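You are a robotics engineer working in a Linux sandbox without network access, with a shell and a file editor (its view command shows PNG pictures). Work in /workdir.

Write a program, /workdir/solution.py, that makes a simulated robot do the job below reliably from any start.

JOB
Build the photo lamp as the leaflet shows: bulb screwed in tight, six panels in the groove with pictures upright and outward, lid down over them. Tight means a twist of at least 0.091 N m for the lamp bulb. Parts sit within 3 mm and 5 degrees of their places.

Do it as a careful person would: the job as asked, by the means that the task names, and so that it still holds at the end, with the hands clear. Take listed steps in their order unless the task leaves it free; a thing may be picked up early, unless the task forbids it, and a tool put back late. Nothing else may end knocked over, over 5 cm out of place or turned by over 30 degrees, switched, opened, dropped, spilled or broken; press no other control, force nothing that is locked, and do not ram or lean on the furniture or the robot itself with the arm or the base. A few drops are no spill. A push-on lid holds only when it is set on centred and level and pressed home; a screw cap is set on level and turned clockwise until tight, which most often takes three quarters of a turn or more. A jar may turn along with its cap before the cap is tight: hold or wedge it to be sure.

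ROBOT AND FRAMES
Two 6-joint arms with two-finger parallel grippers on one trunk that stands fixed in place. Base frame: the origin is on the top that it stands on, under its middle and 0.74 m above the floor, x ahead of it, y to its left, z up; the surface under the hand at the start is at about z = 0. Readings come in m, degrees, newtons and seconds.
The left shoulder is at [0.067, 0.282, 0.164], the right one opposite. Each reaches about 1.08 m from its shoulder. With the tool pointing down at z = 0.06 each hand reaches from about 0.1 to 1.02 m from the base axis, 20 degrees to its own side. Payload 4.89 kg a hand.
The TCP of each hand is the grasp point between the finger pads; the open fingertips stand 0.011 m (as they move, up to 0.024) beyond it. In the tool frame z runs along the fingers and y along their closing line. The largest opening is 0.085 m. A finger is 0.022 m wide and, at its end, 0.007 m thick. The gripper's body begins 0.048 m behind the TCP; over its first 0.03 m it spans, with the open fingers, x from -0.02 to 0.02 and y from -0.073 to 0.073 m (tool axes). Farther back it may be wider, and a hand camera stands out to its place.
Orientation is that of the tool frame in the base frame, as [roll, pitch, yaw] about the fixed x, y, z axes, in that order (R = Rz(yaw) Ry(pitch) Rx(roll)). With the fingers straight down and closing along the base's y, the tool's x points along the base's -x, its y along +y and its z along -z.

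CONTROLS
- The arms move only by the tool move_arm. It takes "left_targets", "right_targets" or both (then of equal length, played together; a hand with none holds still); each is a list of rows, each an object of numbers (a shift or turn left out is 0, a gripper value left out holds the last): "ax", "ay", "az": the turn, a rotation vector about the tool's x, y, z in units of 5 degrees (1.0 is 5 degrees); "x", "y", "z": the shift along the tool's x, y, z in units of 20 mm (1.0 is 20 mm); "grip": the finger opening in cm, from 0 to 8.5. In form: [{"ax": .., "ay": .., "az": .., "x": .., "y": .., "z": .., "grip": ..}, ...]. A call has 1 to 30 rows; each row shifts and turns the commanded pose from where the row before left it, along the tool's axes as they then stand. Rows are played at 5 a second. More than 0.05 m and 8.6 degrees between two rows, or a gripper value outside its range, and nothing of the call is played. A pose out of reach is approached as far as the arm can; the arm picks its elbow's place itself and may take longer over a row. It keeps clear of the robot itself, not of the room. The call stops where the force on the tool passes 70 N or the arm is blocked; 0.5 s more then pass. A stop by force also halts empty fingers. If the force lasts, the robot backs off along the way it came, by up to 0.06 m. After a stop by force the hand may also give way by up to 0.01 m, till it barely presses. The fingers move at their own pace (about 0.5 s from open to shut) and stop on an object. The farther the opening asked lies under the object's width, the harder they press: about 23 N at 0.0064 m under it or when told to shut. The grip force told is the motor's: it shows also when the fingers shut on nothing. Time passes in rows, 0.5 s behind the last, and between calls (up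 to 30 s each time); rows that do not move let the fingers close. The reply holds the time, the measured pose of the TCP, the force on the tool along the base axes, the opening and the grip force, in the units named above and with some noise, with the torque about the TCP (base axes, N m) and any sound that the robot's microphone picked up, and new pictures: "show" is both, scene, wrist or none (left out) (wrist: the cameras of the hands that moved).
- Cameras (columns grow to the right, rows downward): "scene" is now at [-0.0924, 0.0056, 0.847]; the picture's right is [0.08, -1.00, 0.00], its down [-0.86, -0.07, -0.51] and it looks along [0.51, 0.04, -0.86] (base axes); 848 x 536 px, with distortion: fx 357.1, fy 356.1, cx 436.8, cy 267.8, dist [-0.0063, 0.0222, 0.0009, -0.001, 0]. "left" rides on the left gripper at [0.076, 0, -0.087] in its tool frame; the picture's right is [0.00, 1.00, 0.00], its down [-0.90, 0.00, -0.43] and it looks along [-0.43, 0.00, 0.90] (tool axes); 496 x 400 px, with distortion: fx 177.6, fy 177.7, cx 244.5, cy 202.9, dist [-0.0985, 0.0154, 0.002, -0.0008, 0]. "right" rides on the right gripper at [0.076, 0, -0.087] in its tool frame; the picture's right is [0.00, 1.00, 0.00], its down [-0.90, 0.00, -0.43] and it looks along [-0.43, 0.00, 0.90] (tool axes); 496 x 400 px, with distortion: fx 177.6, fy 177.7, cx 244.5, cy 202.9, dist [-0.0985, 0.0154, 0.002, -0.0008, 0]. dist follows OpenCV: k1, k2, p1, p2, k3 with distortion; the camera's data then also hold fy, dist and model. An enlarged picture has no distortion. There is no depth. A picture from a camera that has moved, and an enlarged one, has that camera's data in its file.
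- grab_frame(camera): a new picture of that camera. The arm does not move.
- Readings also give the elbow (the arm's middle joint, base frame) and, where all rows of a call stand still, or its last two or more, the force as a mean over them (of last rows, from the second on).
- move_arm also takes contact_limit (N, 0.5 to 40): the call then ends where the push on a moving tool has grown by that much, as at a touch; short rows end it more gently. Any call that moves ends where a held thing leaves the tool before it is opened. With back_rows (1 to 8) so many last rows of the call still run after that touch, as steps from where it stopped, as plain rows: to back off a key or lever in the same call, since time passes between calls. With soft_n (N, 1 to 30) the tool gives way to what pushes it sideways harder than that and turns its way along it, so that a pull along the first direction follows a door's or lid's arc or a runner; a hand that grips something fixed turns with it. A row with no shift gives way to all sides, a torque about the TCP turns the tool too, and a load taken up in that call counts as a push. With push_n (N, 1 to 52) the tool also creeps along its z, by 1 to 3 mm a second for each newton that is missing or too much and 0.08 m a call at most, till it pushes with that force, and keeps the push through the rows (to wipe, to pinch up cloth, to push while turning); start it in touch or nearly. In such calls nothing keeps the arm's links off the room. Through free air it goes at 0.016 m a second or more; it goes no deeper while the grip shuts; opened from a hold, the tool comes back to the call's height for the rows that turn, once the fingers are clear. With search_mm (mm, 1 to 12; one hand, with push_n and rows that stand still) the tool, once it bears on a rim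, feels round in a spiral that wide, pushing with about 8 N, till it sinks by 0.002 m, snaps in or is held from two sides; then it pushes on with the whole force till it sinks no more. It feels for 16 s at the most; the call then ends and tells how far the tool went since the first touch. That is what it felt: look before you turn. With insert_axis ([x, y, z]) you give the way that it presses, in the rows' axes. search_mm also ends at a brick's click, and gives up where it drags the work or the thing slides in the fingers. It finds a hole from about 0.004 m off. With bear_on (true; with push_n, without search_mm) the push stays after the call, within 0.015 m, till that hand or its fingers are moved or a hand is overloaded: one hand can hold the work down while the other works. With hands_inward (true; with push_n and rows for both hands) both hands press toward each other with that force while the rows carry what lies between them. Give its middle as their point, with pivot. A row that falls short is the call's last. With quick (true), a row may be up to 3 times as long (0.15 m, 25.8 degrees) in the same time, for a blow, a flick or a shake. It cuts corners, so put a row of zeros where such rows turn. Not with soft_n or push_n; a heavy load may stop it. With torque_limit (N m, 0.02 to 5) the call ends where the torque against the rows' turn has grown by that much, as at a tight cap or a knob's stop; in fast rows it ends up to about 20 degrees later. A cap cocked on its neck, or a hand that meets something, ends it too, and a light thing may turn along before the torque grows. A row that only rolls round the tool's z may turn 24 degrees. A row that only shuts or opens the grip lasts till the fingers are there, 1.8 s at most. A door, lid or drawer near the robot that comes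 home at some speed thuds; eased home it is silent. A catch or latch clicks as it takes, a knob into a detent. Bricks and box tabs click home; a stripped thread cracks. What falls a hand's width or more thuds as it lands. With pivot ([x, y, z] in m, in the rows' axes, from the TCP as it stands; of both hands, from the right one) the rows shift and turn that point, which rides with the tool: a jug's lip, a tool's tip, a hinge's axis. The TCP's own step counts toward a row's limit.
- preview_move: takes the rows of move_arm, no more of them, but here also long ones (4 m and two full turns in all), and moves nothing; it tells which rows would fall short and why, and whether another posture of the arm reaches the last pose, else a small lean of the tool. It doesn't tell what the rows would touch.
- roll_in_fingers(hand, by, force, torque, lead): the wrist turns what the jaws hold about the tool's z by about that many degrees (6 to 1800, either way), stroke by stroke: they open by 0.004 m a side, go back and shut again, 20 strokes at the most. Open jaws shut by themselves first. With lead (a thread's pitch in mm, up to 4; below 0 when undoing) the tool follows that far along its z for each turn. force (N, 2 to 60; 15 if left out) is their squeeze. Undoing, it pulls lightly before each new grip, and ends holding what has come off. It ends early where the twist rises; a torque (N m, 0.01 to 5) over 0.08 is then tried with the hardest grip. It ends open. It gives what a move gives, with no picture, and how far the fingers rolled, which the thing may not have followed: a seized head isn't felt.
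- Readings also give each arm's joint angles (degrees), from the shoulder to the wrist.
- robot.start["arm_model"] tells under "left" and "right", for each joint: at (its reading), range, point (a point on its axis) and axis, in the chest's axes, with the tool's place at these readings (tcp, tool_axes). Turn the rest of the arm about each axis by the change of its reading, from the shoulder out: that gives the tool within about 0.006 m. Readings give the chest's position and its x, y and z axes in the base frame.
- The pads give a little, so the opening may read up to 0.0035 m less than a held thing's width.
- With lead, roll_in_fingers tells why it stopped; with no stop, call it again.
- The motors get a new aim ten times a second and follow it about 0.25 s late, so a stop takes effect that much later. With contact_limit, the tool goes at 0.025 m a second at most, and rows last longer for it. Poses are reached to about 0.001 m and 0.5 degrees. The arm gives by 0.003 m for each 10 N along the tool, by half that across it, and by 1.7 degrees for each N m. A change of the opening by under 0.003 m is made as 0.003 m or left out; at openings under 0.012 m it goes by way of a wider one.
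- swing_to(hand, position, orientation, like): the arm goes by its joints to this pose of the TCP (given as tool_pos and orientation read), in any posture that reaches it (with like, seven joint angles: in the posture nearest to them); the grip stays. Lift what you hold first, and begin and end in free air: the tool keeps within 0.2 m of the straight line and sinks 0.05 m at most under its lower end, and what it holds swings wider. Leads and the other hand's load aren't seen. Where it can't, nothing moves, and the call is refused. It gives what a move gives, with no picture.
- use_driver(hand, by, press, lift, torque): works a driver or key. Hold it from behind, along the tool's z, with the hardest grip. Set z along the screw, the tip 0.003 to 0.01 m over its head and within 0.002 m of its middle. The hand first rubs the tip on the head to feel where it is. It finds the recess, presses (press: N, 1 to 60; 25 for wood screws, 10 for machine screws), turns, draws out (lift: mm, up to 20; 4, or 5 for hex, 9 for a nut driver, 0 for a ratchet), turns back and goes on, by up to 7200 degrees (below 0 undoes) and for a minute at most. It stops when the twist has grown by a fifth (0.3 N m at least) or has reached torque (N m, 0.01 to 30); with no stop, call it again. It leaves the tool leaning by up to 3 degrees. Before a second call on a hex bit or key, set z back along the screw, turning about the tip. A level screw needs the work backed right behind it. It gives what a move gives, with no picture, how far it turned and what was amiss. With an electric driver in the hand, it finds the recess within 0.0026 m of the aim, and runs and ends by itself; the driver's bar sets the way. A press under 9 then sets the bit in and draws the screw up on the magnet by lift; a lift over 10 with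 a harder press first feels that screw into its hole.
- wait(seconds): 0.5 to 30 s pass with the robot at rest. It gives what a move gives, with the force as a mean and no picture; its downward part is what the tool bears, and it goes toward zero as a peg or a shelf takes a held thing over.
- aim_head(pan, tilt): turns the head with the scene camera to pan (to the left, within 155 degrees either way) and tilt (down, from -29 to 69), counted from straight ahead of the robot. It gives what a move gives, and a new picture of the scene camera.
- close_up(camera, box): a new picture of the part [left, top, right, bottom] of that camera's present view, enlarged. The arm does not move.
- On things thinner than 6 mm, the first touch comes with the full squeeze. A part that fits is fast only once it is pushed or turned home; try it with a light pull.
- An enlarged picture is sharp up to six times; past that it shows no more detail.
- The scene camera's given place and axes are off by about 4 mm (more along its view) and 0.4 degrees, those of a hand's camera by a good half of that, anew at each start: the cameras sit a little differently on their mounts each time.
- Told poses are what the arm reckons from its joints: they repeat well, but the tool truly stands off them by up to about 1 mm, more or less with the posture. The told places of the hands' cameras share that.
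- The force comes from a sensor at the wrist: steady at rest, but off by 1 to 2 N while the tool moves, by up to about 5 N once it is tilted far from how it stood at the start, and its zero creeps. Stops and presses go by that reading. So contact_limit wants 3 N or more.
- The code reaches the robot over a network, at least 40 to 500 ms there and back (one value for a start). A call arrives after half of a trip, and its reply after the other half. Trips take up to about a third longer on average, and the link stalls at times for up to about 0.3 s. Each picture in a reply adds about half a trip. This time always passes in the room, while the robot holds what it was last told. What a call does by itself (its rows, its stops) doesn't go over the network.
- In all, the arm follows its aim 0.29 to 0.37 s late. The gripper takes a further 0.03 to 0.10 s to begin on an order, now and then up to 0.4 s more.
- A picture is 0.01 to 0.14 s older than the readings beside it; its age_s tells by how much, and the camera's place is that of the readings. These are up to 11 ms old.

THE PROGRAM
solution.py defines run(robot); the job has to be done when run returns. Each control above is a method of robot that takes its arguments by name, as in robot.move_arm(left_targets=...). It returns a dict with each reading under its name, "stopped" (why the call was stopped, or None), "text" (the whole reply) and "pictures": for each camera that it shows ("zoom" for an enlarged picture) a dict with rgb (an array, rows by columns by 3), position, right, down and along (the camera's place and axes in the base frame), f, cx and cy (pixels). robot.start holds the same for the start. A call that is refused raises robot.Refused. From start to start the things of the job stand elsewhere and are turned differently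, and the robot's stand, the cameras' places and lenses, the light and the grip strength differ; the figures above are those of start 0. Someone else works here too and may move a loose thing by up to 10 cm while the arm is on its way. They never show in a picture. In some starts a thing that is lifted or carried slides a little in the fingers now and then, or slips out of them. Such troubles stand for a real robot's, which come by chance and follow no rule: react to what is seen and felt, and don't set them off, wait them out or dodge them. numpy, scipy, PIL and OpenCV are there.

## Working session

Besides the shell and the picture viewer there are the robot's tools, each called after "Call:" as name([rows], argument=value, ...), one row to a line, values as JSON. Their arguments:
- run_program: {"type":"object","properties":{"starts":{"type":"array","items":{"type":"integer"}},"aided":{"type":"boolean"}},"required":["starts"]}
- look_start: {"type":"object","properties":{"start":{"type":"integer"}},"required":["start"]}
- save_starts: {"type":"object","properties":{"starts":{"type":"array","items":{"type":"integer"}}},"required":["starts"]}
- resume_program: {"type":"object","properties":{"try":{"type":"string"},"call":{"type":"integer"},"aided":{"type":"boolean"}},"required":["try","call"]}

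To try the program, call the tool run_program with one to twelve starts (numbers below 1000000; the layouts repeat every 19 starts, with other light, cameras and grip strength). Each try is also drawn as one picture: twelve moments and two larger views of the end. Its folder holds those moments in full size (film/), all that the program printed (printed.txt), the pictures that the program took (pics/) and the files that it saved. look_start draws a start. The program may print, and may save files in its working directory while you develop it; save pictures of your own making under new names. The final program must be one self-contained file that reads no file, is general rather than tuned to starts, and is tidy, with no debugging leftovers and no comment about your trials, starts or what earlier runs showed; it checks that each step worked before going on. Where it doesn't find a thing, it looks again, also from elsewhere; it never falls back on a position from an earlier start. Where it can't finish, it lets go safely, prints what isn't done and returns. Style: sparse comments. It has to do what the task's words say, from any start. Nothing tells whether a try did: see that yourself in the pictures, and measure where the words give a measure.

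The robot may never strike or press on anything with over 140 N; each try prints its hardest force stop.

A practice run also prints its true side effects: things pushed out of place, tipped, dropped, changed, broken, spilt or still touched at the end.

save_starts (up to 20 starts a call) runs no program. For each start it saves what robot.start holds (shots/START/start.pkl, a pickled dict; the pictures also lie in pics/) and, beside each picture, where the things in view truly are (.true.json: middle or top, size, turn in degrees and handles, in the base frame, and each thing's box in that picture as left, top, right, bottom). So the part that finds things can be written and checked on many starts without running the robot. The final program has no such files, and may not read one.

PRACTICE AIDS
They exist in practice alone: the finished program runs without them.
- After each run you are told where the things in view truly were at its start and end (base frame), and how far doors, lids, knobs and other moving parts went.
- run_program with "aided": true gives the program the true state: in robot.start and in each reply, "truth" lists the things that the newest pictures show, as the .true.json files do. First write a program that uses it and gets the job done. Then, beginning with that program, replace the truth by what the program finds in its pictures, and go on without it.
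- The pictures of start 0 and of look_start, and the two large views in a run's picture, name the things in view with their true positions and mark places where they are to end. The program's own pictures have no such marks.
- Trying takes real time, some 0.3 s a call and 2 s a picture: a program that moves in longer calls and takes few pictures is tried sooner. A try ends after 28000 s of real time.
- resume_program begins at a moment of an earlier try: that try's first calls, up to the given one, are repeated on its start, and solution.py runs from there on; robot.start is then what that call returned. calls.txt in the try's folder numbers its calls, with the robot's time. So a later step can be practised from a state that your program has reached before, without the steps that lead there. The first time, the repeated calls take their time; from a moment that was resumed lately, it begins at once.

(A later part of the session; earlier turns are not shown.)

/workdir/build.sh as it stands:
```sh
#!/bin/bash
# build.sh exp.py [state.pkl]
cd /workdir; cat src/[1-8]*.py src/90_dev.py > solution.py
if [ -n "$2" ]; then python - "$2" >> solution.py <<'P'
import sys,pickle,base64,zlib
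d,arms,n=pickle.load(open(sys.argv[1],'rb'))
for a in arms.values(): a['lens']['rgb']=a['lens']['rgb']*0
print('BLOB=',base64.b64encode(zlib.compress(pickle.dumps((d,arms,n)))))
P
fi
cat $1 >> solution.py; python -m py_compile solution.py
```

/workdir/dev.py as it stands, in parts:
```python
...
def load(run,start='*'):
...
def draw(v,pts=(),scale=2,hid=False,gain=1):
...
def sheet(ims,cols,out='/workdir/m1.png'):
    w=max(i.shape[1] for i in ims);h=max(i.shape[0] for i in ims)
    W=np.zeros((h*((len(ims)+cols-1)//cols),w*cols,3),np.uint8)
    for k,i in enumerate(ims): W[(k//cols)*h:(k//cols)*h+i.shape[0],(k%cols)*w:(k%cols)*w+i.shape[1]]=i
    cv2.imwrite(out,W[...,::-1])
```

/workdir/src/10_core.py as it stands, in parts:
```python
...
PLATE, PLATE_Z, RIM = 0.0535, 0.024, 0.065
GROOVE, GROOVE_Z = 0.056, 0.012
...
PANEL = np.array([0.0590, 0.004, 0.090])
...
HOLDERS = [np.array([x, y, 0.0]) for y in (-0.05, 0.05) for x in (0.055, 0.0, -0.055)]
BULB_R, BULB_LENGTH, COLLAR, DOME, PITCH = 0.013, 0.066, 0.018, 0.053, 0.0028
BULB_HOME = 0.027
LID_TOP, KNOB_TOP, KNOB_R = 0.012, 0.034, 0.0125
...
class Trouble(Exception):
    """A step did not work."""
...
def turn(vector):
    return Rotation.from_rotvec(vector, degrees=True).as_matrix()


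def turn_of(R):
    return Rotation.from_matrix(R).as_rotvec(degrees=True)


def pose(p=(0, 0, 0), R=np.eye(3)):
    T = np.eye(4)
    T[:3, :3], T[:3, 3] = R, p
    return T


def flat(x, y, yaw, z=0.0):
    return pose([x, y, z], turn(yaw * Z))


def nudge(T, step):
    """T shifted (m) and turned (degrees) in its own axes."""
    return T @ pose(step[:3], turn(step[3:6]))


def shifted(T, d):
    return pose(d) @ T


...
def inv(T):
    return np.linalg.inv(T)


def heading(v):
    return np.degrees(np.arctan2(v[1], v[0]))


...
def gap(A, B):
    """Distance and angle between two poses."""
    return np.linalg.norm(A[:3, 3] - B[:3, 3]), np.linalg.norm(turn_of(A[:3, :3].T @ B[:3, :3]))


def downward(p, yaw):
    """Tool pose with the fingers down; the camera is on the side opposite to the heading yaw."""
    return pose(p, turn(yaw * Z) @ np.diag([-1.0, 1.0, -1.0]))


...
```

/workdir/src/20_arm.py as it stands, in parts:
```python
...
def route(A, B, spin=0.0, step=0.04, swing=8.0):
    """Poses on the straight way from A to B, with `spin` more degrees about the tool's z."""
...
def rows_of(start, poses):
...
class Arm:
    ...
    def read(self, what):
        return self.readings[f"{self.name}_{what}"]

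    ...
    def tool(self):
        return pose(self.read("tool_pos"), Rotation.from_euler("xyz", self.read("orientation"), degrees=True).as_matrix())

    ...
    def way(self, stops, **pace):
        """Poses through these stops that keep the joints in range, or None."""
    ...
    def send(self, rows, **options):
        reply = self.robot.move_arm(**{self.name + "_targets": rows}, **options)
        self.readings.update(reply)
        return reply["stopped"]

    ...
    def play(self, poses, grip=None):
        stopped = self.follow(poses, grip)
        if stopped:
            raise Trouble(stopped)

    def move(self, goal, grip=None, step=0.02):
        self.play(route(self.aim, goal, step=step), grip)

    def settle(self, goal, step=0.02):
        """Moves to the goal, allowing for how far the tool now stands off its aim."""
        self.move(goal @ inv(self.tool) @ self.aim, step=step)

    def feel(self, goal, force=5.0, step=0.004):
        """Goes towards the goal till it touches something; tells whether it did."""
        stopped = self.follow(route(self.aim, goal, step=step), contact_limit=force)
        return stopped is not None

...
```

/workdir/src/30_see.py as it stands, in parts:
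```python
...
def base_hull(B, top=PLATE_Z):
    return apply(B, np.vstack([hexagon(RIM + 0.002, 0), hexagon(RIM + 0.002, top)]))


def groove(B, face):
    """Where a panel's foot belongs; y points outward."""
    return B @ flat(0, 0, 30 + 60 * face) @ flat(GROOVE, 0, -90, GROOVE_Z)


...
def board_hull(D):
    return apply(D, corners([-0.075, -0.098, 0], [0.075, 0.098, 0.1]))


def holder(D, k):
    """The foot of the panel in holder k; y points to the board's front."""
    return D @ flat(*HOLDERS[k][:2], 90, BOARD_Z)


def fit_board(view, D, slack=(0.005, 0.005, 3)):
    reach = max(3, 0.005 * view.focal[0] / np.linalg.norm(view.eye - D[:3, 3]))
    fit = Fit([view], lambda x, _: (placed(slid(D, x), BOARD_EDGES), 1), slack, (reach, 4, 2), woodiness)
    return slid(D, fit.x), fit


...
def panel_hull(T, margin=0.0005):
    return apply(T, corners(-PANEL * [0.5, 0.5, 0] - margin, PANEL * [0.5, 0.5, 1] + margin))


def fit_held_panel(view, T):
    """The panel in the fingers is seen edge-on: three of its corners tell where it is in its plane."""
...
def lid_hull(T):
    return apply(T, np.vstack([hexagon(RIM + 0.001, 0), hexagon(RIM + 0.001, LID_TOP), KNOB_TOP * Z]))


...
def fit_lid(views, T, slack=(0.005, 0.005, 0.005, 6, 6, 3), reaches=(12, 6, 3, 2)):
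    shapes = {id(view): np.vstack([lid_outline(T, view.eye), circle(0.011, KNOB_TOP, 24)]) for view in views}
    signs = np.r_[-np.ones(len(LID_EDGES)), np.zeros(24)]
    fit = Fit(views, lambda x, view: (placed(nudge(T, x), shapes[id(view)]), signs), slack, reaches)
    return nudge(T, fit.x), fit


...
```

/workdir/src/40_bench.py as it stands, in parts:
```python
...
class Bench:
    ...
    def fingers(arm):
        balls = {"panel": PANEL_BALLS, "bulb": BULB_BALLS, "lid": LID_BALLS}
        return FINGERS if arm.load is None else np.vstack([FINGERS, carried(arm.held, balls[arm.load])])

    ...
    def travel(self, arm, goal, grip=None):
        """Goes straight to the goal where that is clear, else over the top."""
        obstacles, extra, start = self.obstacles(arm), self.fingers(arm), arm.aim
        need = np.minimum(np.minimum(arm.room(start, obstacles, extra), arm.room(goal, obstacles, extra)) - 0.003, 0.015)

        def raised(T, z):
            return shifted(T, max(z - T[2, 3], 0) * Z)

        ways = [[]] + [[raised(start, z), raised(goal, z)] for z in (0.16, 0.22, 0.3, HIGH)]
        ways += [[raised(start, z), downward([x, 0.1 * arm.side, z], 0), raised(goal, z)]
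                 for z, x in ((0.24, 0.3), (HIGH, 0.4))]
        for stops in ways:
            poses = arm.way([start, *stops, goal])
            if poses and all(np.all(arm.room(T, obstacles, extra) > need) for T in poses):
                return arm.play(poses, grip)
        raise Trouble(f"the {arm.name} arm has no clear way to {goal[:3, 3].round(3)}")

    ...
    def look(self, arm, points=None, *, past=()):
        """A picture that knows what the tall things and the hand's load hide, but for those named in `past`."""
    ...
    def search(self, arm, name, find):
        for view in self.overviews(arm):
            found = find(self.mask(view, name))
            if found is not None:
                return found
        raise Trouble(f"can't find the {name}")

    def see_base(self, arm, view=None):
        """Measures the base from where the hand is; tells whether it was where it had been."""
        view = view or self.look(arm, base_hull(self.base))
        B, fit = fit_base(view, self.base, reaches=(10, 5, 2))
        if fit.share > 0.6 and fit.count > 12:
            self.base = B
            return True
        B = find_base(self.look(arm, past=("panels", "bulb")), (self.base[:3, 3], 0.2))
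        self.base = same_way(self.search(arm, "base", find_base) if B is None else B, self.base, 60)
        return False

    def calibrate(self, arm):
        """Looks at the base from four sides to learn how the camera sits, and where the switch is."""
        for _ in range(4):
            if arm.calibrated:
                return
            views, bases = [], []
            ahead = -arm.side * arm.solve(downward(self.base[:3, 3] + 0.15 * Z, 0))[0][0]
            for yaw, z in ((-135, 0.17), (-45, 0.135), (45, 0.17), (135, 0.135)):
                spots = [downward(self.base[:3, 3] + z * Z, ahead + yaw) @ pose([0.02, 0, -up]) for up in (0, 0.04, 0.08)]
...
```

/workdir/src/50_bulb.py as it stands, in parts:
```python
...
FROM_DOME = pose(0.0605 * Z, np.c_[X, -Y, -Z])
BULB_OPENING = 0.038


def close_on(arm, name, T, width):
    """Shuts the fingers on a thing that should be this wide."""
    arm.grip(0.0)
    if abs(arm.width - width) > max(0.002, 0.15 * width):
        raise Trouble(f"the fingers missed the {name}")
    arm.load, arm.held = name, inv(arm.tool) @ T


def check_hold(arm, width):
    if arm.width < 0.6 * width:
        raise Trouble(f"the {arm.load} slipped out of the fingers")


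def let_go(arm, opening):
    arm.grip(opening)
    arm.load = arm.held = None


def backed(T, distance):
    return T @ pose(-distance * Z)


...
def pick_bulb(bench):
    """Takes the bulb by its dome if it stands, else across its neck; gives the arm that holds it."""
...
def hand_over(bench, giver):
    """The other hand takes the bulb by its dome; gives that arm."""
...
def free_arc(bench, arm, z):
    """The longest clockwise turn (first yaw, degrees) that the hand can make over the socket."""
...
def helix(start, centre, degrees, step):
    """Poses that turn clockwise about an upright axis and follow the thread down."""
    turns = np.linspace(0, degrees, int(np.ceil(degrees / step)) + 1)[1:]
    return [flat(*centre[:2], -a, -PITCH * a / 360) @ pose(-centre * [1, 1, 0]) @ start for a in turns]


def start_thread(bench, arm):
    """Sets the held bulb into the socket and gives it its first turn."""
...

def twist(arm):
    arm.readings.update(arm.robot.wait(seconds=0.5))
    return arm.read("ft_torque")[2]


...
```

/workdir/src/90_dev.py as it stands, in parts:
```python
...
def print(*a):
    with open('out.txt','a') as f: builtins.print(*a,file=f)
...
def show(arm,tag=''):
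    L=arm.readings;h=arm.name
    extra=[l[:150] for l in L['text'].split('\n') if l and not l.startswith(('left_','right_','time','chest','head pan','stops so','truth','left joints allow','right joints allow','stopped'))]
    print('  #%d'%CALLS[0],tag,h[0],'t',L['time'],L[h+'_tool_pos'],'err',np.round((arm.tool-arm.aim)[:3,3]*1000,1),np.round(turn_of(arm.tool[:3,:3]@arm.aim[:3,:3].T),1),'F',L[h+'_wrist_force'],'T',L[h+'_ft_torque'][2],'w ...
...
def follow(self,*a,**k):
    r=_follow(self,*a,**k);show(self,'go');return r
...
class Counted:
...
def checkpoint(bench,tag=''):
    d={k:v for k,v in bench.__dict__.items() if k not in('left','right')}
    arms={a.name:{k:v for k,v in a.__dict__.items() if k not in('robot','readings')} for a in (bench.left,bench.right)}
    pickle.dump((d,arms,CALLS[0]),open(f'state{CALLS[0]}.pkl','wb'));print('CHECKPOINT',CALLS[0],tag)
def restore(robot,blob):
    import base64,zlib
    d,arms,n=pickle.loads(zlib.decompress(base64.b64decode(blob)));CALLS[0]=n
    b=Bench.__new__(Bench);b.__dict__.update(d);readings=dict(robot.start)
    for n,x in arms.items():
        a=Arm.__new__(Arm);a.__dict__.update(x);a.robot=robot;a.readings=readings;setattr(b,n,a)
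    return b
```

```bash
cd /workdir; cut -c1-230 runs/009_start4/out.txt | grep -v "  look"
```

```text
  #1 go l t 1.2 [0.6009, 0.2603, 0.3796] err [-0.4 -0.2 -0.4] [ 0.  0. -0.] F [0.0, -0.1, -0.2] T -0.02 w 0.0853 0.2  
  #2 go r t 2.7 [0.5319, -0.1785, 0.38] err [-0.4  0.1  0. ] [0. 0. 0.] F [0.2, 0.0, -0.2] T 0.0 w 0.0853 0.0  
  #3 go l t 5.1 [0.6003, 0.28, 0.3801] err [0.3 0.  0.1] [-0.2 -0.  -0.1] F [0.5, -0.4, 0.7] T -0.01 w 0.0853 0.0  
  #4 go r t 7.2 [0.3298, -0.2, 0.3503] err [-0.2  0.   0.3] [-0.  -0.1 -0.1] F [0.6, 0.5, 0.8] T -0.01 w 0.0853 0.1  
survey [array([ 0.46 , -0.104,  0.   ]), array([ 0.2828, -0.05  ,  0.    ]), array([0.2763, 0.1402, 0.    ]), array([ 0.33 , -0.376,  0.009])]
  #6 go r t 12.5 [0.2836, -0.03, 0.1696] err [-0.6  0.1 -0.4] [ 0.1 -0.  -0.1] F [0.1, -0.5, 1.0] T 0.01 w 0.0853 0.0  
  #8 go r t 16.1 [0.2588, -0.0418, 0.1351] err [-0.3  0.4  0.1] [0.  0.2 0.2] F [0.0, 0.0, 1.3] T 0.0 w 0.0853 0.0  
  #10 go r t 19.8 [0.2816, -0.0681, 0.17] err [ 0.7 -0.3  0. ] [0.  0.1 0.2] F [-0.2, 0.1, -0.4] T -0.01 w 0.0853 0.0  
  #12 go r t 23.4 [0.307, -0.0453, 0.1353] err [0.3 0.5 0.3] [-0.1  0.3 -0.1] F [0.2, 0.3, 0.8] T 0.0 w 0.0853 0.0  
calibrated right [ 0.0015 -0.     -0.0004 -0.0232  0.5681 -0.6793] [ 0.2828 -0.044   0.    ] 9.89135553416136 0.20892782829859446
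  #14 go r t 28.3 [0.6008, -0.2795, 0.3807] err [0.8 0.5 0.7] [-0.   0.1  0.2] F [-0.5, 0.3, 0.3] T -0.01 w 0.0853 0.2  
  #15 go l t 32.4 [0.3025, -0.0458, 0.1707] err [-0.2 -0.3  0.7] [ 0.2  0.2 -0. ] F [0.3, -0.3, 0.2] T -0.02 w 0.0853 0.1  
  #17 go l t 36.0 [0.2834, -0.0211, 0.1359] err [-0.1 -0.2  0.9] [-0.2 -0.1  0.1] F [-0.1, -0.3, 0.3] T 0.02 w 0.0853 0.0  
  #19 go l t 39.7 [0.2588, -0.0431, 0.1709] err [-0.5 -0.4  0.9] [-0.  -0.1  0.1] F [0.0, -0.4, 0.1] T -0.01 w 0.0853 0.0  
  #21 go l t 43.3 [0.2815, -0.0672, 0.1355] err [-0.  -0.4  0.5] [0.2 0.2 0.1] F [-0.7, 0.1, 0.2] T 0.0 w 0.0853 0.0  
calibrated left [ 0.0018 -0.0011  0.0005 -0.0539  0.3073 -0.4525] [ 0.2824 -0.0438  0.    ] 9.725186310038126 0.2960464437329466
switch 4
CHECKPOINT 22 
  #23 go l t 48.4 [0.6004, 0.2801, 0.3806] err [0.4 0.1 0.6] [-0.2  0.1 -0.1] F [-0.2, 0.3, 0.5] T -0.02 w 0.0853 0.1  
  #24 go r t 50.9 [0.33, -0.1999, 0.3499] err [ 0.   0.1 -0.1] [-0.3 -0.   0.2] F [0.4, -0.1, 0.3] T -0.01 w 0.0853 0.1  
bulb guesses [(0.77, array([ 0.2818, -0.1915,  0.0165])), (0.19, array([ 0.2409, -0.1614,  0.0253])), (0.16, array([ 0.4037, -0.2352,  0.0101])), (0.07, array([ 0.3152, -0.1049,  0.0232]))]
  #26 go r t 54.0 [0.3107, -0.2305, 0.1511] err [0.3 0.1 1.1] [-0.2  0.2  0.3] F [0.0, -0.2, 1.2] T 0.01 w 0.0853 0.0  
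bulb near [ 0.2904 -0.2306  0.0164] 0.8629543653133068 [ 0.2941 -0.2658  0.0228] [-0.1318  0.9911  0.0173]
  #28 go r t 58.0 [0.2914, -0.2439, 0.1382] err [ 0.3 -0.9  1.2] [0.1 0.  0.1] F [0.5, 0.1, 0.5] T 0.0 w 0.0853 0.2  
bulb fit [ 0.0011 -0.0004  0.0008  0.1173 -0.5953] 0.8548387096774194 [ 0.29   -0.2323  0.0223] [-0.1297  0.9912  0.0277]
  #30 go r t 59.6 [0.2912, -0.2424, 0.0921] err [-0.1 -0.2  1.1] [0.1 0.1 0.2] F [-0.5, -0.1, 0.6] T 0.0 w 0.0853 0.2  
bulb fit [ 0.0008 -0.0001  0.0004 -0.0975 -0.4673] 0.8145161290322581 [ 0.2901 -0.2318  0.0216] [-0.1313  0.9907  0.0359]
  #32 go r t 61.8 [0.2918, -0.2425, 0.0717] err [ 0.4 -0.7  1.4] [ 0.2 -0.1  0.1] F [-0.1, 0.2, 0.8] T 0.0 w 0.0379 0.1  
  #33 go r t 64.5 [0.2918, -0.2423, 0.0363] err [ 0.4 -0.5  1. ] [0.2 0.  0.1] F [-0.3, 0.2, 0.8] T 0.02 w 0.0379 0.0  
  #34 grip r t 65.8 [0.2918, -0.2423, 0.0364] err [ 0.4 -0.5  1.1] [ 0.2 -0.1  0.1] F [0.0, 0.1, 1.3] T 0.01 w 0.026 24.8  
  #35 go r t 67.8 [0.2916, -0.2424, 0.0959] err [ 0.2 -0.6  0.6] [0.1 0.  0.1] F [-0.4, 0.4, 0.2] T -0.02 w 0.026 24.7  
  #36 go r t 69.9 [0.2997, -0.0451, 0.1884] err [-0.7 -0.6  1.4] [-0.2  0.   0.4] F [-1.1, 0.8, -0.5] T -0.13 w 0.026 25.3  
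  #37 go l t 73.0 [0.3001, 0.035, 0.2459] err [ 0.1 -0.2  0.7] [0.2 0.1 0.2] F [0.7, 0.3, 2.0] T -0.02 w 0.0853 0.1  
held bulb [-0.0015 -0.0001 -0.0002  0.1156  2.1475] 0.6615384615384615 43
  #40 go l t 75.5 [0.2993, 0.0138, 0.2251] err [ 0.  -0.1  0.8] [-0.1  0.  -0.3] F [0.4, 0.3, 2.4] T 0.03 w 0.0384 0.1  
  #41 go l t 77.1 [0.2992, -0.0018, 0.2107] err [-0.1  0.5  1.3] [-0.1  0.  -0.3] F [-0.1, 0.2, 2.5] T 0.07 w 0.0384 0.1  
  #42 go l t 78.6 [0.299, -0.0088, 0.2038] err [-0.5 -0.2  1.1] [-0.2 -0.   0. ] F [0.3, 0.1, 2.4] T 0.03 w 0.0384 0.1  
  #43 grip l t 79.8 [0.2991, -0.0087, 0.2039] err [-0.4 -0.1  1.2] [-0.2 -0.   0. ] F [0.6, 0.9, 2.9] T 0.0 w 0.026 24.8  
  #44 grip r t 81.1 [0.2998, -0.0451, 0.1881] err [-0.6 -0.6  1.1] [-0.2  0.   0.4] F [-1.2, 0.5, -0.5] T -0.14 w 0.0377 0.1  
  #45 go r t 82.8 [0.3003, -0.0862, 0.2315] err [-0.1 -0.6  0.7] [-0.  -0.   0.4] F [-1.2, 0.9, -0.2] T -0.14 w 0.0377 0.1  
held bulb [-0.0001  0.0002  0.0001 -0.1732 -2.368 ] 0.5774647887323944 41
  #48 go r t 86.4 [0.6007, -0.279, 0.3806] err [0.7 1.  0.6] [ 0.3 -0.1  0.4] F [-0.3, 0.4, 0.7] T -0.02 w 0.0377 0.0  
  #49 go l t 92.5 [0.2827, -0.0447, 0.1206] err [-0.  -0.1  0.6] [ 0.1 -0.  -0. ] F [-0.1, -0.5, 0.1] T -0.01 w 0.026 25.0  
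held bulb [ 0.0006 -0.0005 -0.0002  0.0034 -1.0102] 0.475 19
  #52 go l t 94.7 [0.2819, -0.0441, 0.109] err [-0.8  0.4  1. ] [ 0.1 -0.  -0.1] F [-0.2, -0.1, -0.2] T 0.0 w 0.026 24.7  
  #53 go l t 95.8 [0.2832, -0.045, 0.1026] err [-0.3 -0.1  0.7] [ 0.3 -0.  -0.2] F [-0.3, -0.5, 0.0] T 0.0 w 0.026 25.1  
  #54 go l t 98.4 [0.2827, -0.0437, 0.0953] err [0. 0. 0.] [0. 0. 0.] F [-0.8, 2.1, 0.0] T -0.01 w 0.026 24.9 stopped in row 10 (left hand): the force on the tool changed by as much as was asked; the commanded pose now lies on the
tip [ 0.2825 -0.0429  0.0353] [ 0.2824 -0.0437  0.    ]
  #55 go l t 99.5 [0.2827, -0.0436, 0.0953] err [0.  0.1 1. ] [ 0.  0. -0.] F [-0.9, 2.5, 0.1] T -0.01 w 0.026 24.3  
  #56 go l t 106.8 [0.2826, -0.0438, 0.093] err [ 0.3 -0.3  0.6] [-0.   0.1  0.4] F [-4.5, 1.9, 3.3] T 0.03 w 0.026 25.2  
  #57 grip l t 108.4 [0.2826, -0.0437, 0.093] err [ 0.3 -0.2  0.6] [-0.   0.1  0.4] F [0.1, -0.5, 0.2] T 0.01 w 0.0377 0.0  
  #59 go l t 116.3 [0.2828, -0.0444, 0.0825] err [ 0.4 -0.7 -0.5] [-0.4 -0.   0.5] F [-0.1, -0.3, 0.0] T 0.02 w 0.0377 0.1  
  #61 grip l t 118.8 [0.2826, -0.0443, 0.0827] err [ 0.2 -0.6 -0.3] [-0.4  0.   0.4] F [-0.9, -0.3, 0.6] T 0.02 w 0.026 24.7  
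  #62 go l t 119.9 [0.2825, -0.0444, 0.0827] err [ 0.1 -0.7  0.9] [-0.4 -0.   0.4] F [-1.5, 0.6, 5.3] T 0.02 w 0.026 25.0  
  #63 go l t 126.7 [0.283, -0.0429, 0.081] err [0.6 0.8 1. ] [0.3 0.  0.6] F [-2.8, 8.2, 9.3] T 0.01 w 0.026 24.6  
stroke None 0.03135152850753093 -0.04
  #65 grip l t 129.6 [0.283, -0.0429, 0.081] err [0.6 0.8 1. ] [0.1 0.  0.6] F [-0.3, -0.2, 0.1] T -0.01 w 0.0377 0.1  
  #66 go l t 136.5 [0.2827, -0.0447, 0.0786] err [ 0.3 -1.  -2.8] [-0.1 -0.1  0.6] F [0.0, -0.3, 0.1] T 0.01 w 0.0377 0.1  
  #68 grip l t 139.0 [0.2826, -0.0447, 0.0786] err [ 0.2 -1.  -2.8] [-0.1 -0.1  0.4] F [-0.2, -0.2, 0.8] T -0.01 w 0.0256 24.8  
  #69 go l t 140.1 [0.2826, -0.0447, 0.0786] err [ 0.2 -1.  -1.6] [-0.1 -0.1  0.4] F [-0.4, 0.5, 2.9] T -0.01 w 0.026 25.1  
  #70 go l t 147.7 [0.2832, -0.0435, 0.0767] err [ 0.8  0.2 -1.6] [0.1 0.1 0.4] F [-0.7, 4.2, 8.2] T 0.02 w 0.026 25.0  
stroke None 0.029453345470028473 0.01
  #72 grip l t 150.6 [0.2831, -0.0435, 0.0767] err [ 0.7  0.2 -1.6] [0.  0.2 0.3] F [-0.3, -0.4, 0.3] T -0.01 w 0.0377 0.0  
  #73 go l t 157.5 [0.2826, -0.0444, 0.0739] err [ 0.2 -0.7 -5.6] [-0.3 -0.1  0.4] F [0.3, 0.2, -0.1] T 0.02 w 0.0377 0.0  
  #75 grip l t 159.9 [0.2824, -0.0443, 0.0741] err [-0.  -0.6 -5.4] [-0.3 -0.   0.3] F [-1.0, 0.2, 0.7] T 0.0 w 0.026 24.8  
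  #76 go l t 161.0 [0.2825, -0.0443, 0.0741] err [ 0.1 -0.6 -4.2] [-0.3 -0.   0.3] F [-3.6, 1.5, 3.5] T 0.0 w 0.026 25.2  
  #77 go l t 168.7 [0.2827, -0.0435, 0.0721] err [ 0.3  0.2 -4.3] [-0.   0.1  0.3] F [-3.3, 4.8, 6.6] T 0.03 w 0.026 24.9  
stroke None 0.027459485999802316 0.009999999999999998
  #79 grip l t 171.6 [0.2827, -0.0435, 0.0721] err [ 0.3  0.2 -4.3] [-0.   0.1  0.3] F [0.1, -0.3, -0.3] T 0.02 w 0.0379 0.0  
  #80 go l t 178.5 [0.2827, -0.0449, 0.0692] err [ 0.3 -1.2 -8.3] [-0.2  0.   0.3] F [0.5, -0.4, -0.5] T 0.02 w 0.0379 0.1  
  #82 grip l t 181.0 [0.2825, -0.0448, 0.0694] err [ 0.1 -1.1 -8.1] [-0.3  0.1  0.2] F [-0.2, 0.2, 0.7] T 0.0 w 0.0256 25.4  
  #83 go l t 182.1 [0.2825, -0.0448, 0.0694] err [ 0.1 -1.1 -6.9] [-0.2  0.   0.1] F [-0.3, 0.3, 2.8] T 0.0 w 0.0256 25.0  
  #84 go l t 185.8 [0.2815, -0.0439, 0.0686] err [0. 0. 0.] [0. 0. 0.] F [-0.2, 0.3, 0.8] T -0.07 w 0.0256 25.6 stopped in row 15 (left hand): the torque grew by the amount asked; the commanded pose is now the measured one 
stroke stopped in row 15 (left hand): the torque grew by the amount asked; the commanded pose is now the measured one 0.026658365891628358 -0.06999999999999999
CHECKPOINT 85 snug
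  #86 go l t 188.0 [0.2816, -0.0439, 0.0686] err [0.1 0.  2. ] [ 0.  -0.   0.2] F [-0.6, 1.3, 5.7] T -0.05 w 0.0256 25.3  
  #87 go l t 189.3 [0.2815, -0.0438, 0.0686] err [0. 0. 2.] [0.  0.  0.5] F [-1.1, 1.8, 5.1] T 0.11 w 0.0256 25.2  
twist 0 0.03
  #89 go l t 191.9 [0.2815, -0.0437, 0.0686] err [0.  0.1 2.1] [-0.1 -0.1  0.6] F [-0.8, 1.3, 5.0] T 0.15 w 0.0256 24.3  
twist 1 0.049999999999999996
  #91 go l t 194.3 [0.2815, -0.0437, 0.0685] err [ 0. -0.  2.] [-0.1 -0.1  0.7] F [-1.2, 1.5, 5.7] T 0.15 w 0.0256 24.8  
twist 2 0.060000000000000005
  #93 go l t 196.8 [0.2815, -0.0436, 0.0685] err [0. 0. 2.] [-0.1 -0.1  0.6] F [-0.8, 1.2, 5.5] T 0.16 w 0.0256 24.8  
twist 3 0.08
  #95 go l t 199.2 [0.2816, -0.0435, 0.0685] err [0.1 0.1 2.1] [-0.2 -0.2  1.2] F [-0.5, 1.5, 5.3] T 0.31 w 0.0256 25.0  
twist 4 0.29
CHECKPOINT 96 tight
  #97 grip l t 202.2 [0.2815, -0.0435, 0.0685] err [0.  0.1 2.1] [-0.2 -0.2  1. ] F [0.2, 0.0, -0.2] T 0.01 w 0.0377 0.2  
  #98 go l t 203.6 [0.2816, -0.0437, 0.1267] err [ 0.1 -0.1  0.3] [-0.2 -0.1  0.5] F [-0.2, 0.0, -0.5] T 0.01 w 0.0377 0.0  
[ 0.2826 -0.0445  0.    ] 9.926144890994767
CHECKPOINT 99 done
```

```bash
cd /workdir
cat > exp.py <<'E'
def run(robot):
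    robot=Counted(robot);b=restore(robot,BLOB);arm=b.left
    arm.move(shifted(arm.aim,-0.002*Z))
    out=[]
    def go(d):
        arm.send(rows_of(arm.aim,[arm.aim@flat(0,0,d/2),arm.aim@flat(0,0,d)]));arm.aim=arm.aim@flat(0,0,d)
        out.append((round(heading(-arm.tool[:3,0]),1),arm.read('ft_torque')[2]))
    for k in range(8): go(-10)
    print(out);out.clear()
    for k in range(8): go(8)
    print(out);out.clear()
    for k in range(30):
        go(2)
        if 'crack' in arm.readings['text']: print(arm.readings['text']);break
    print(out);show(arm)
    let_go(arm,BULB_OPENING);arm.move(shifted(arm.aim,0.08*Z));b.see_base(arm);print(b.base[:3,3],heading(b.base[:3,0]))
    for k in range(2):
        arm.follow(helix(arm.aim,b.base[:3,3],120,8),torque_limit=0.2)
        arm.follow(route(arm.aim,shifted(arm.aim,.0015*Z)@flat(0,0,-120)))
E
./build.sh exp.py runs/009_start4/state85.pkl
```

```text
(no output)
```

Call:
resume_program(try="runs/009_start4", call=85)

```text
start 4: the program ran to its end; ended at 265 s after 54 calls; force stops 0; side effects: none; picture: runs/010_start4/film.png
truly, at the start (base frame, m): photo lamp base middle [0.282, -0.043, 0.02], turned 9.0 degrees; photo panel middle [0.225, 0.204, 0.054], turned -93.0 degrees; photo panel middle [0.278, 0.201, 0.054], turned -93.0 degrees; photo panel middle [0.335, 0.199, 0.054], turned -93.0 degrees; photo panel middle [0.22, 0.104, 0.054], turned -93.0 degrees; photo panel middle [0.273, 0.101, 0.054], turned -93.0 degrees; photo panel middle [0.33, 0.099, 0.054], turned -93.0 degrees; photo lamp lid middle [0.333, -0.374, 0.025], turned 34.0 degrees; lamp bulb middle [0.29, -0.232, 0.022], turned 12.0 degrees; photo lamp leaflet middle [0.554, -0.107, 0.133], turned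 -93.0 degrees; lid board middle [0.293, -0.279, 0.012], turned -87.0 degrees; folded cleaning cloth middle [0.94, 0.36, 0.13], turned 180.0 degrees
truly, at the end (base frame, m): photo lamp base middle [0.282, -0.044, 0.02], turned -2.0 degrees; photo panel middle [0.225, 0.204, 0.054], turned -93.0 degrees; photo panel middle [0.278, 0.201, 0.054], turned -93.0 degrees; photo panel middle [0.335, 0.199, 0.054], turned -93.0 degrees; photo panel middle [0.22, 0.104, 0.054], turned -93.0 degrees; photo panel middle [0.273, 0.101, 0.054], turned -93.0 degrees; photo panel middle [0.33, 0.099, 0.054], turned -93.0 degrees; photo lamp lid middle [0.333, -0.374, 0.025], turned 34.0 degrees; lamp bulb middle [0.282, -0.044, 0.06], turned 98.0 degrees; panel board middle [0.275, 0.151, 0.012], turned -93.0 degrees; lid board middle [0.293, -0.279, 0.012], turned -87.0 degrees; photo lamp leaflet middle [0.554, -0.107, 0.133], turned -93.0 degrees
```

```bash
cd /workdir; d=$(ls -d runs/* | tail -1); echo $d; cut -c1-700 $d/out.txt | grep -v "  look"
```

```text
runs/010_start4
  #86 go l t 188.0 [0.2817, -0.044, 0.0686] err [ 0.2 -0.1  2. ] [ 0.  -0.   0.2] F [-0.8, 1.4, 5.8] T -0.03 w 0.0256 24.8  
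[(16.8, -0.02), (26.7, 0.0), (36.9, -0.02), (46.8, -0.03), (57.1, -0.01), (66.9, -0.01), (76.8, -0.02), (86.9, -0.01)]
[(79.4, 0.0), (71.1, 0.0), (63.4, -0.01), (55.3, 0.0), (47.3, 0.01), (39.3, 0.02), (31.1, 0.03), (23.1, 0.0)]
[(21.1, 0.0), (19.1, 0.03), (17.1, 0.04), (15.1, 0.03), (13.1, 0.03), (11.1, 0.05), (9.3, 0.08), (7.3, 0.1), (5.3, 0.1), (3.4, 0.09), (1.2, 0.11), (-0.6, 0.11), (-2.5, 0.13), (-4.6, 0.16), (-6.7, 0.15), (-8.6, 0.16), (-10.6, 0.16), (-12.5, 0.13), (-14.2, 0.36), (-16.1, 0.4), (-18.3, 0.38), (-20.3, 0.3), (-22.3, 0.27), (-24.4, 0.32), (-26.4, 0.31), (-28.3, 0.36), (-30.3, 0.35), (-32.3, 0.31), (-34.3, 0.31), (-36.4, 0.3)]
  #132  l t 246.3 [0.2821, -0.0439, 0.068] err [0.6 0.  1.4] [-0.1 -0.   0.9] F [2.2, -0.7, 2.9] T 0.3 w 0.026 24.8  
  #133 grip l t 247.6 [0.2818, -0.0436, 0.0669] err [0.3 0.3 0.3] [-0.1 -0.   0.3] F [0.1, -0.1, 0.0] T 0.01 w 0.0377 0.1  
  #134 go l t 249.2 [0.2816, -0.0436, 0.1466] err [0.1 0.3 0. ] [-0.1 -0.   0.3] F [0.4, -0.6, -0.2] T -0.02 w 0.0377 0.1  
[ 0.2821 -0.0448  0.    ] -1.3765780920888584
  #136 go l t 253.4 [0.2826, -0.0449, 0.1456] err [-0.5 -0.1 -0.1] [0.2 0.1 0.4] F [0.2, -0.1, 0.6] T 0.0 w 0.0377 0.2  
  #137 go l t 257.3 [0.2828, -0.0452, 0.1468] err [-0.3 -0.4 -0.4] [0.1 0.  0.4] F [0.5, -0.4, -0.4] T 0.0 w 0.0377 0.0  
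  #138 go l t 261.1 [0.2814, -0.0461, 0.1454] err [-0.2 -0.4 -0.8] [ 0.1 -0.1  0.4] F [0.3, -0.1, -0.1] T 0.0 w 0.0377 0.1  
  #139 go l t 265.0 [0.2814, -0.0465, 0.1463] err [-0.2 -0.8 -1.4] [ 0.3 -0.1  0.5] F [-0.1, -0.5, -0.1] T -0.01 w 0.0377 0.2  
```

```bash
cd /workdir
python - <<'E'
s=open('src/50_bulb.py').read()
a=s.index('def twist(arm)')
s=s[:a]+'''def tighten(arm):
    """Presses the base down through the bulb and turns on in small steps; gives the twist reached."""
    arm.move(shifted(arm.aim, -0.002 * Z))
    twists = [0.0]
    for _ in range(24):
        arm.follow(route(arm.aim, arm.aim @ flat(0, 0, 2.5), swing=1.3))
        twists.append(arm.read("ft_torque")[2])
        if twists[-1] > 0.22:
            break
    print("twists", twists)
    return np.mean(sorted(twists)[-3:])


def screw_tight(bench, arm, tip):
    for _ in range(10):
        yaw, arc = free_arc(bench, arm, 0.08)
        grasp = downward(bench.base[:3, 3] + (tip + 0.051) * Z, yaw)
        arm.play(arm.way([arm.aim, shifted(grasp, 0.004 * Z)]))
        arm.rebase()
        arm.settle(grasp)
        idle = arm.read("ft_torque")[2]
        close_on(arm, "bulb", bench.base @ pose(tip * Z), 2 * BULB_R)
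        arm.move(shifted(arm.aim, -0.001 * Z))
        stopped = arm.follow(route(arm.aim, arm.aim @ flat(0, 0, arc / 2)) + route(arm.aim @ flat(0, 0, arc / 2), arm.aim @ flat(0, 0, arc)), torque_limit=0.07)
        tip = (arm.tool @ arm.held)[2, 3]
        tight = stopped and tip < BULB_HOME + 0.002 and tighten(arm) - idle > TIGHT
        let_go(arm, BULB_OPENING)
        if tight:
            arm.move(shifted(arm.aim, 0.06 * Z))
            return
    raise Trouble("the bulb does not get tight")


def fit_the_bulb(bench):
    arm = pick_bulb(bench)
    if abs(arm.held[2, 2]) < 0.7:
        arm = hand_over(bench, arm)
    screw_tight(bench, arm, start_thread(bench, arm))


'''
s=s.replace('BULB_OPENING = 0.038','BULB_OPENING = 0.038\nTIGHT = 0.12')
open('src/50_bulb.py','w').write(s)
s=open('src/20_arm.py').read()
s=s.replace('''    def settle(''','''    def rebase(self):
        """In free air the tool is where it was told to be."""
        if gap(self.tool, self.aim)[0] > 0.002:
            self.aim = self.tool

    def settle(''')
open('src/20_arm.py','w').write(s)
s=open('src/40_bench.py').read()
s=s.replace('''        obstacles, extra, start = self.obstacles(arm), self.fingers(arm), arm.aim
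''','''        arm.rebase()
        obstacles, extra, start = self.obstacles(arm), self.fingers(arm), arm.aim
''')
s=s.replace('''    def calibrate(self, arm):''','''    def see_board(self, arm):
        """Measures the panel board from where the hand is; tells whether it was where it had been."""
        D, fit = fit_board(self.look(arm, board_hull(self.board)), self.board)
        print("board", fit.x, fit.share, fit.count)
        if fit.share > 0.5 and fit.count > 20:
            self.board = D
            return True
        self.board = self.search(arm, "board", find_board)
        return False

    def calibrate(self, arm):''')
s=s.replace('''        if fit.share > 0.6 and fit.count > 12:
''','''        print("base", fit.x, fit.share, fit.count)
        if fit.share > 0.6 and fit.count > 12:
''')
open('src/40_bench.py','w').write(s)
E
cat > src/60_panels.py <<'E'
# ---------------------------------------------------------------- the panels

# Tool poses in a panel's axes, the upright ones first.
PANEL_GRASPS = [downward(0.085 * Z, yaw) @ pose(R=turn(tilt * Y)) for tilt in (0, 12, -12, 22, -22, 30, -30) for yaw in (0, 180)]
PANEL_OPENING = 0.025
DEPTH = PLATE_Z - GROOVE_Z
OVER = 0.105


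def plan_panel(bench, face):
    """An arm, a holder and a grasp that suit both the holder and the groove."""
    for margin in (0.012, 0.004):
        for arm in (bench.left, bench.right):
            for G in PANEL_GRASPS:
                def fits(T):
                    return bench.fits(arm, [shifted(T @ G, z * Z) for z in (0, 0.05, OVER)], margin)

                if fits(groove(bench.base, face)):
                    for k in sorted(bench.waiting, key=lambda k: (HOLDERS[k][0], -HOLDERS[k][1])):
                        if fits(holder(bench.board, k)):
                            return arm, k, G
    raise Trouble("no panel can be brought to the groove")


def pick_panel(bench, arm, k, G):
    for _ in range(5):
        hover = shifted(holder(bench.board, k) @ G, 0.045 * Z)
        bench.go(arm, hover, PANEL_OPENING)
        if bench.see_board(arm) and gap(hover, shifted(holder(bench.board, k) @ G, 0.045 * Z))[0] < 0.005:
            break
    grasp = holder(bench.board, k) @ G
    arm.settle(shifted(grasp, 0.035 * Z))
    if arm.feel(grasp @ inv(arm.tool) @ arm.aim):
        arm.move(hover)
        raise Trouble("something is in the way of the fingers at the panel")
    close_on(arm, "panel", holder(bench.board, k), PANEL[1])
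    arm.held = nudge(inv(G), [0, 0, (inv(holder(bench.board, k)) @ arm.tool)[2, 3] * -1 + G[2, 3], 0, 0, 0])
    bench.waiting.remove(k)
    arm.play(route(arm.aim, shifted(arm.aim, 0.02 * Z), step=0.005) + route(shifted(arm.aim, 0.02 * Z), shifted(arm.aim, OVER * Z), step=0.02))


def see_held_panel(bench, arm):
    check_hold(arm, PANEL[1])
    T = arm.tool @ arm.held
    view = bench.look(arm, panel_hull(T, 0.012), past=("load",))
    found, proof = fit_held_panel(view, T)
    print("held panel", (inv(T) @ found)[:3, 3], turn_of((inv(T) @ found)[:3, :3]), proof)
    arm.held = inv(arm.tool) @ found


def seat_panel(bench, arm, face):
    def tool_for(height, offset=(0, 0)):
        return groove(bench.base, face) @ pose([*offset, height]) @ inv(arm.held)

    def foot():
        return (inv(groove(bench.base, face)) @ arm.tool @ arm.held)[:3, 3]

    for _ in range(5):
        bench.go(arm, tool_for(OVER))
        see_held_panel(bench, arm)
        if bench.see_base(arm) and gap(arm.aim, tool_for(OVER))[0] < 0.004:
            break
    arm.settle(tool_for(OVER - 0.008))
    if arm.feel(tool_for(DEPTH + 0.01) @ inv(arm.tool) @ arm.aim):
        raise Trouble("something is in the panel's way")
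    for offset in [(0, 0), (0, 0), (0, 0.0007), (0, -0.0007), (0.001, 0), (-0.001, 0)]:
        see_held_panel(bench, arm)
        bench.see_base(arm)
        for height in (0.006, 0.0035, 0.0015):
            arm.settle(tool_for(DEPTH + height, offset))
            print("foot", foot() * 1000)
        arm.feel(shifted(arm.aim, -(DEPTH + 0.004) * Z), 4.0, 0.001)
        print("foot after", foot() * 1000)
        if foot()[2] < 0.002:
            let_go(arm, 0.02)
            bench.filled.append(face)
            arm.move(shifted(arm.aim, 0.05 * Z), step=0.01)
            return
        arm.move(shifted(arm.aim, (DEPTH + 0.01 - foot()[2]) * Z))
    raise Trouble("a panel does not enter the groove")


def fit_a_panel(bench):
    face = next(face for face in (bench.switch + np.array([3, 2, 4, 1, 5, 0])) % 6 if face not in bench.filled)
    arm, k, G = plan_panel(bench, face)
    print("PANEL", face, arm.name, k, turn_of(G[:3, :3]))
    pick_panel(bench, arm, k, G)
    seat_panel(bench, arm, face)


E
cat > src/70_lid.py <<'E'
# ---------------------------------------------------------------- the lid

# Tool poses in the lid's axes, the upright ones first.
LID_GRASPS = [pose(KNOB_GRIP * Z) @ downward(np.zeros(3), yaw) @ pose(R=turn(tilt * Y)) @ pose(-(0.016 + 0.0001 * abs(tilt)) * Z)
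              for KNOB_GRIP in (0.0215,) for tilt in (0, 10, -10, 18, -18, 26, -26, 34, -34) for yaw in range(0, 360, 30)]
LID_OPENING = 0.05


def pick_lid(bench):
    arm = bench.right
    bench.lid = bench.search(arm, "lid", find_lid)
    G = next(G for G in LID_GRASPS if bench.fits(arm, [shifted(bench.lid @ G, z * Z) for z in (0, 0.06, 0.12)], 0.004))
    views = []
    for height in (0.12, 0.06):
        bench.go(arm, shifted(bench.lid @ G, height * Z), LID_OPENING)
        views.append(bench.look(arm, lid_hull(bench.lid)))
        bench.lid, fit = fit_lid(views, bench.lid, reaches=(20, 10, 4, 2))
        print("lid", fit.x, fit.share, bench.lid[:3, 3], bench.lid[:3, 2])
    grasp = bench.lid @ G
    arm.move(backed(grasp, 0.03))
    arm.feel(grasp)
    close_on(arm, "lid", bench.lid, 2 * KNOB_R)
    bench.lid = None
    arm.move(shifted(arm.aim, 0.06 * Z), step=0.01)
    return arm


E
cat > exp.py <<'E'
def run(robot):
    robot=Counted(robot);b=restore(robot,BLOB)
    try:
        for k in range(6):
            fit_a_panel(b);checkpoint(b,'panel')
        b.go(b.left,downward(b.base[:3,3]+[.03,0,.2],0),.085);b.look(b.left,base_hull(b.base,.1))
        arm=pick_lid(b);checkpoint(b,'lid');b.look(arm,lid_hull(arm.tool@arm.held))
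        T=pose([.33,-.12,.33],turn([75,0,0]));b.travel(arm,T@flat(0,0,0)@inv(arm.held))
        b.travel(b.left,downward([.33,.1,.33],-90)@pose(R=turn(0*Y))@pose(R=turn(60*Y)))
        b.look(b.left);b.look(b.left,lid_hull(T))
    except Exception: print(traceback.format_exc())
E
./build.sh exp.py runs/009_start4/state99.pkl
```

```text
(no output)
```

Call:
resume_program(try="runs/009_start4", call=99)

```text
start 4: the program ran to its end; ended at 229 s after 17 calls; force stops 0; side effects: lamp panel0 is still touched; picture: runs/011_start4/film.png
truly, at the start (base frame, m): photo lamp base middle [0.282, -0.043, 0.02], turned 9.0 degrees; photo panel middle [0.225, 0.204, 0.054], turned -93.0 degrees; photo panel middle [0.278, 0.201, 0.054], turned -93.0 degrees; photo panel middle [0.335, 0.199, 0.054], turned -93.0 degrees; photo panel middle [0.22, 0.104, 0.054], turned -93.0 degrees; photo panel middle [0.273, 0.101, 0.054], turned -93.0 degrees; photo panel middle [0.33, 0.099, 0.054], turned -93.0 degrees; photo lamp lid middle [0.333, -0.374, 0.025], turned 34.0 degrees; lamp bulb middle [0.29, -0.232, 0.022], turned 12.0 degrees; photo lamp leaflet middle [0.554, -0.107, 0.133], turned -93.0 degrees; lid board middle [0.293, -0.279, 0.012], turned -87.0 degrees; folded cleaning cloth middle [0.94, 0.36, 0.13], turned 180.0 degrees
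truly, at the end (base frame, m): photo lamp base middle [0.282, -0.044, 0.02], turned 9.0 degrees; photo panel middle [0.282, 0.012, 0.071], turned -170.0 degrees; photo panel middle [0.278, 0.201, 0.054], turned -93.0 degrees; photo panel middle [0.335, 0.199, 0.054], turned -93.0 degrees; photo panel middle [0.22, 0.104, 0.054], turned -93.0 degrees; photo panel middle [0.273, 0.101, 0.054], turned -93.0 degrees; photo panel middle [0.33, 0.099, 0.054], turned -93.0 degrees; photo lamp lid middle [0.333, -0.374, 0.025], turned 34.0 degrees; lamp bulb middle [0.282, -0.044, 0.06], turned 109.0 degrees; panel board middle [0.275, 0.151, 0.012], turned -93.0 degrees; photo lamp leaflet middle [0.554, -0.107, 0.133], turned -93.0 degrees; lid board middle [0.293, -0.279, 0.012], turned -87.0 degrees
```

```bash
cd /workdir; d=$(ls -d runs/* | tail -1); echo $d; cut -c1-200 $d/out.txt | grep -v "  look" | head -32;  cut -c1-200 $d/out.txt | grep -v "^  [#l]" | tail -n +14
```

```text
runs/011_start4
PANEL 1 left 5 [  0. 180.   0.]
  #100 go l t 207.8 [0.2221, 0.1924, 0.1393] err [-1.8 -0.5  0.3] [-0.1  0.4  0.3] F [-0.4, 0.2, 0.1] T 0.02 w 0.0248 0.0  
board [-0.0005  0.0008  0.6095] 0.639344262295082 39
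  #102 go l t 209.2 [0.2233, 0.193, 0.1295] err [-1.3 -0.6  0.8] [ 0.2 -0.   0.5] F [-0.4, -0.2, 0.4] T 0.01 w 0.0248 0.0  
  #103 go l t 211.9 [0.2231, 0.1929, 0.0941] err [-1.  -0.9  0.9] [ 0.1 -0.1  0.1] F [0.1, -0.3, -0.1] T 0.01 w 0.0248 0.0  
  #104 grip l t 213.1 [0.2231, 0.1929, 0.0942] err [-1.  -0.9  1. ] [ 0.1 -0.1  0.1] F [0.0, -0.6, 0.4] T 0.0 w 0.0041 20.8  
  #105 go l t 215.8 [0.2224, 0.1933, 0.1992] err [-1.7 -0.5  1. ] [ 0.1 -0.1  0.1] F [-0.5, -0.3, -0.8] T 0.0 w 0.0041 21.3  
  #106 go l t 218.6 [0.2739, 0.0103, 0.2017] err [ 0.9 -0.4 -0.5] [-0.2  0.1  0.1] F [-0.3, 0.3, 0.3] T -0.01 w 0.0041 21.1  
held panel [ 0.0058 -0.      0.014 ] [ 0.    0.75 -0.  ] [ 0.8302  7.9381 22.9142]
base [ 0.0004 -0.     -0.072 ] 1.0 113
  #109 go l t 220.4 [0.2676, 0.009, 0.1887] err [ 0.9 -0.5  0.6] [-0.   0.   0.2] F [0.0, 0.2, 0.3] T -0.01 w 0.0041 21.2  
held panel [-0.0021  0.      0.0082] [ 0.   -4.25  0.  ] [ 1.3645  4.0893 35.7141]
base [ 0.0002 -0.     -0.0234] 1.0 109
  #112 go l t 222.3 [0.2739, 0.0103, 0.1803] err [ 0.3 -0.4  0.3] [-0.1  0.2  0.3] F [-0.3, 0.0, -0.3] T 0.02 w 0.0041 21.1  
held panel [ 0.0004 -0.      0.0005] [ 0.  -1.5 -0. ] [ 2.7916  5.754  20.3893]
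base [-0.0002  0.0002  0.0181] 1.0 106
  #115 go l t 224.3 [0.2749, 0.0111, 0.1714] err [ 0.6 -0.4  0.2] [-0.2 -0.   0. ] F [0.1, 0.0, -0.5] T 0.01 w 0.0041 20.6  
  #116 go l t 228.5 [0.2746, 0.0108, 0.1117] err [0. 0. 0.] [0. 0. 0.] F [0.3, -0.3, 0.8] T 0.01 w 0.0041 21.3 stopped in row 18 (left hand): the force on the tool changed by as much as was asked; the
Traceback (most recent call last):
  File "solution.py", line 1358, in run
    fit_a_panel(b);checkpoint(b,'panel')
    ~~~~~~~~~~~^^^
  File "solution.py", line 1282, in fit_a_panel
    seat_panel(bench, arm, face)
    ~~~~~~~~~~^^^^^^^^^^^^^^^^^^
  File "solution.py", line 1259, in seat_panel
    raise Trouble("something is in the panel's way")
<run_path>.Trouble: something is in the panel's way

    seat_panel(bench, arm, face)
    ~~~~~~~~~~^^^^^^^^^^^^^^^^^^
  File "solution.py", line 1259, in seat_panel
    raise Trouble("something is in the panel's way")
<run_path>.Trouble: something is in the panel's way
```

```bash
cd /workdir; wc -l src/*; cat > t4.py <<'E'
from dev import *
V=load(11)
H=V[1].held
ims=[draw(V[k],[(panel_hull(V[k].tool@H,0),(255,0,0))],2) for k in (1,5)]
sheet(ims,2)
E
python t4.py
```

```text
  300 src/10_core.py
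  191 src/20_arm.py
  295 src/30_see.py
  184 src/40_bench.py
  224 src/50_bulb.py
   90 src/60_panels.py
   27 src/70_lid.py
   41 src/90_dev.py
 1352 total
```

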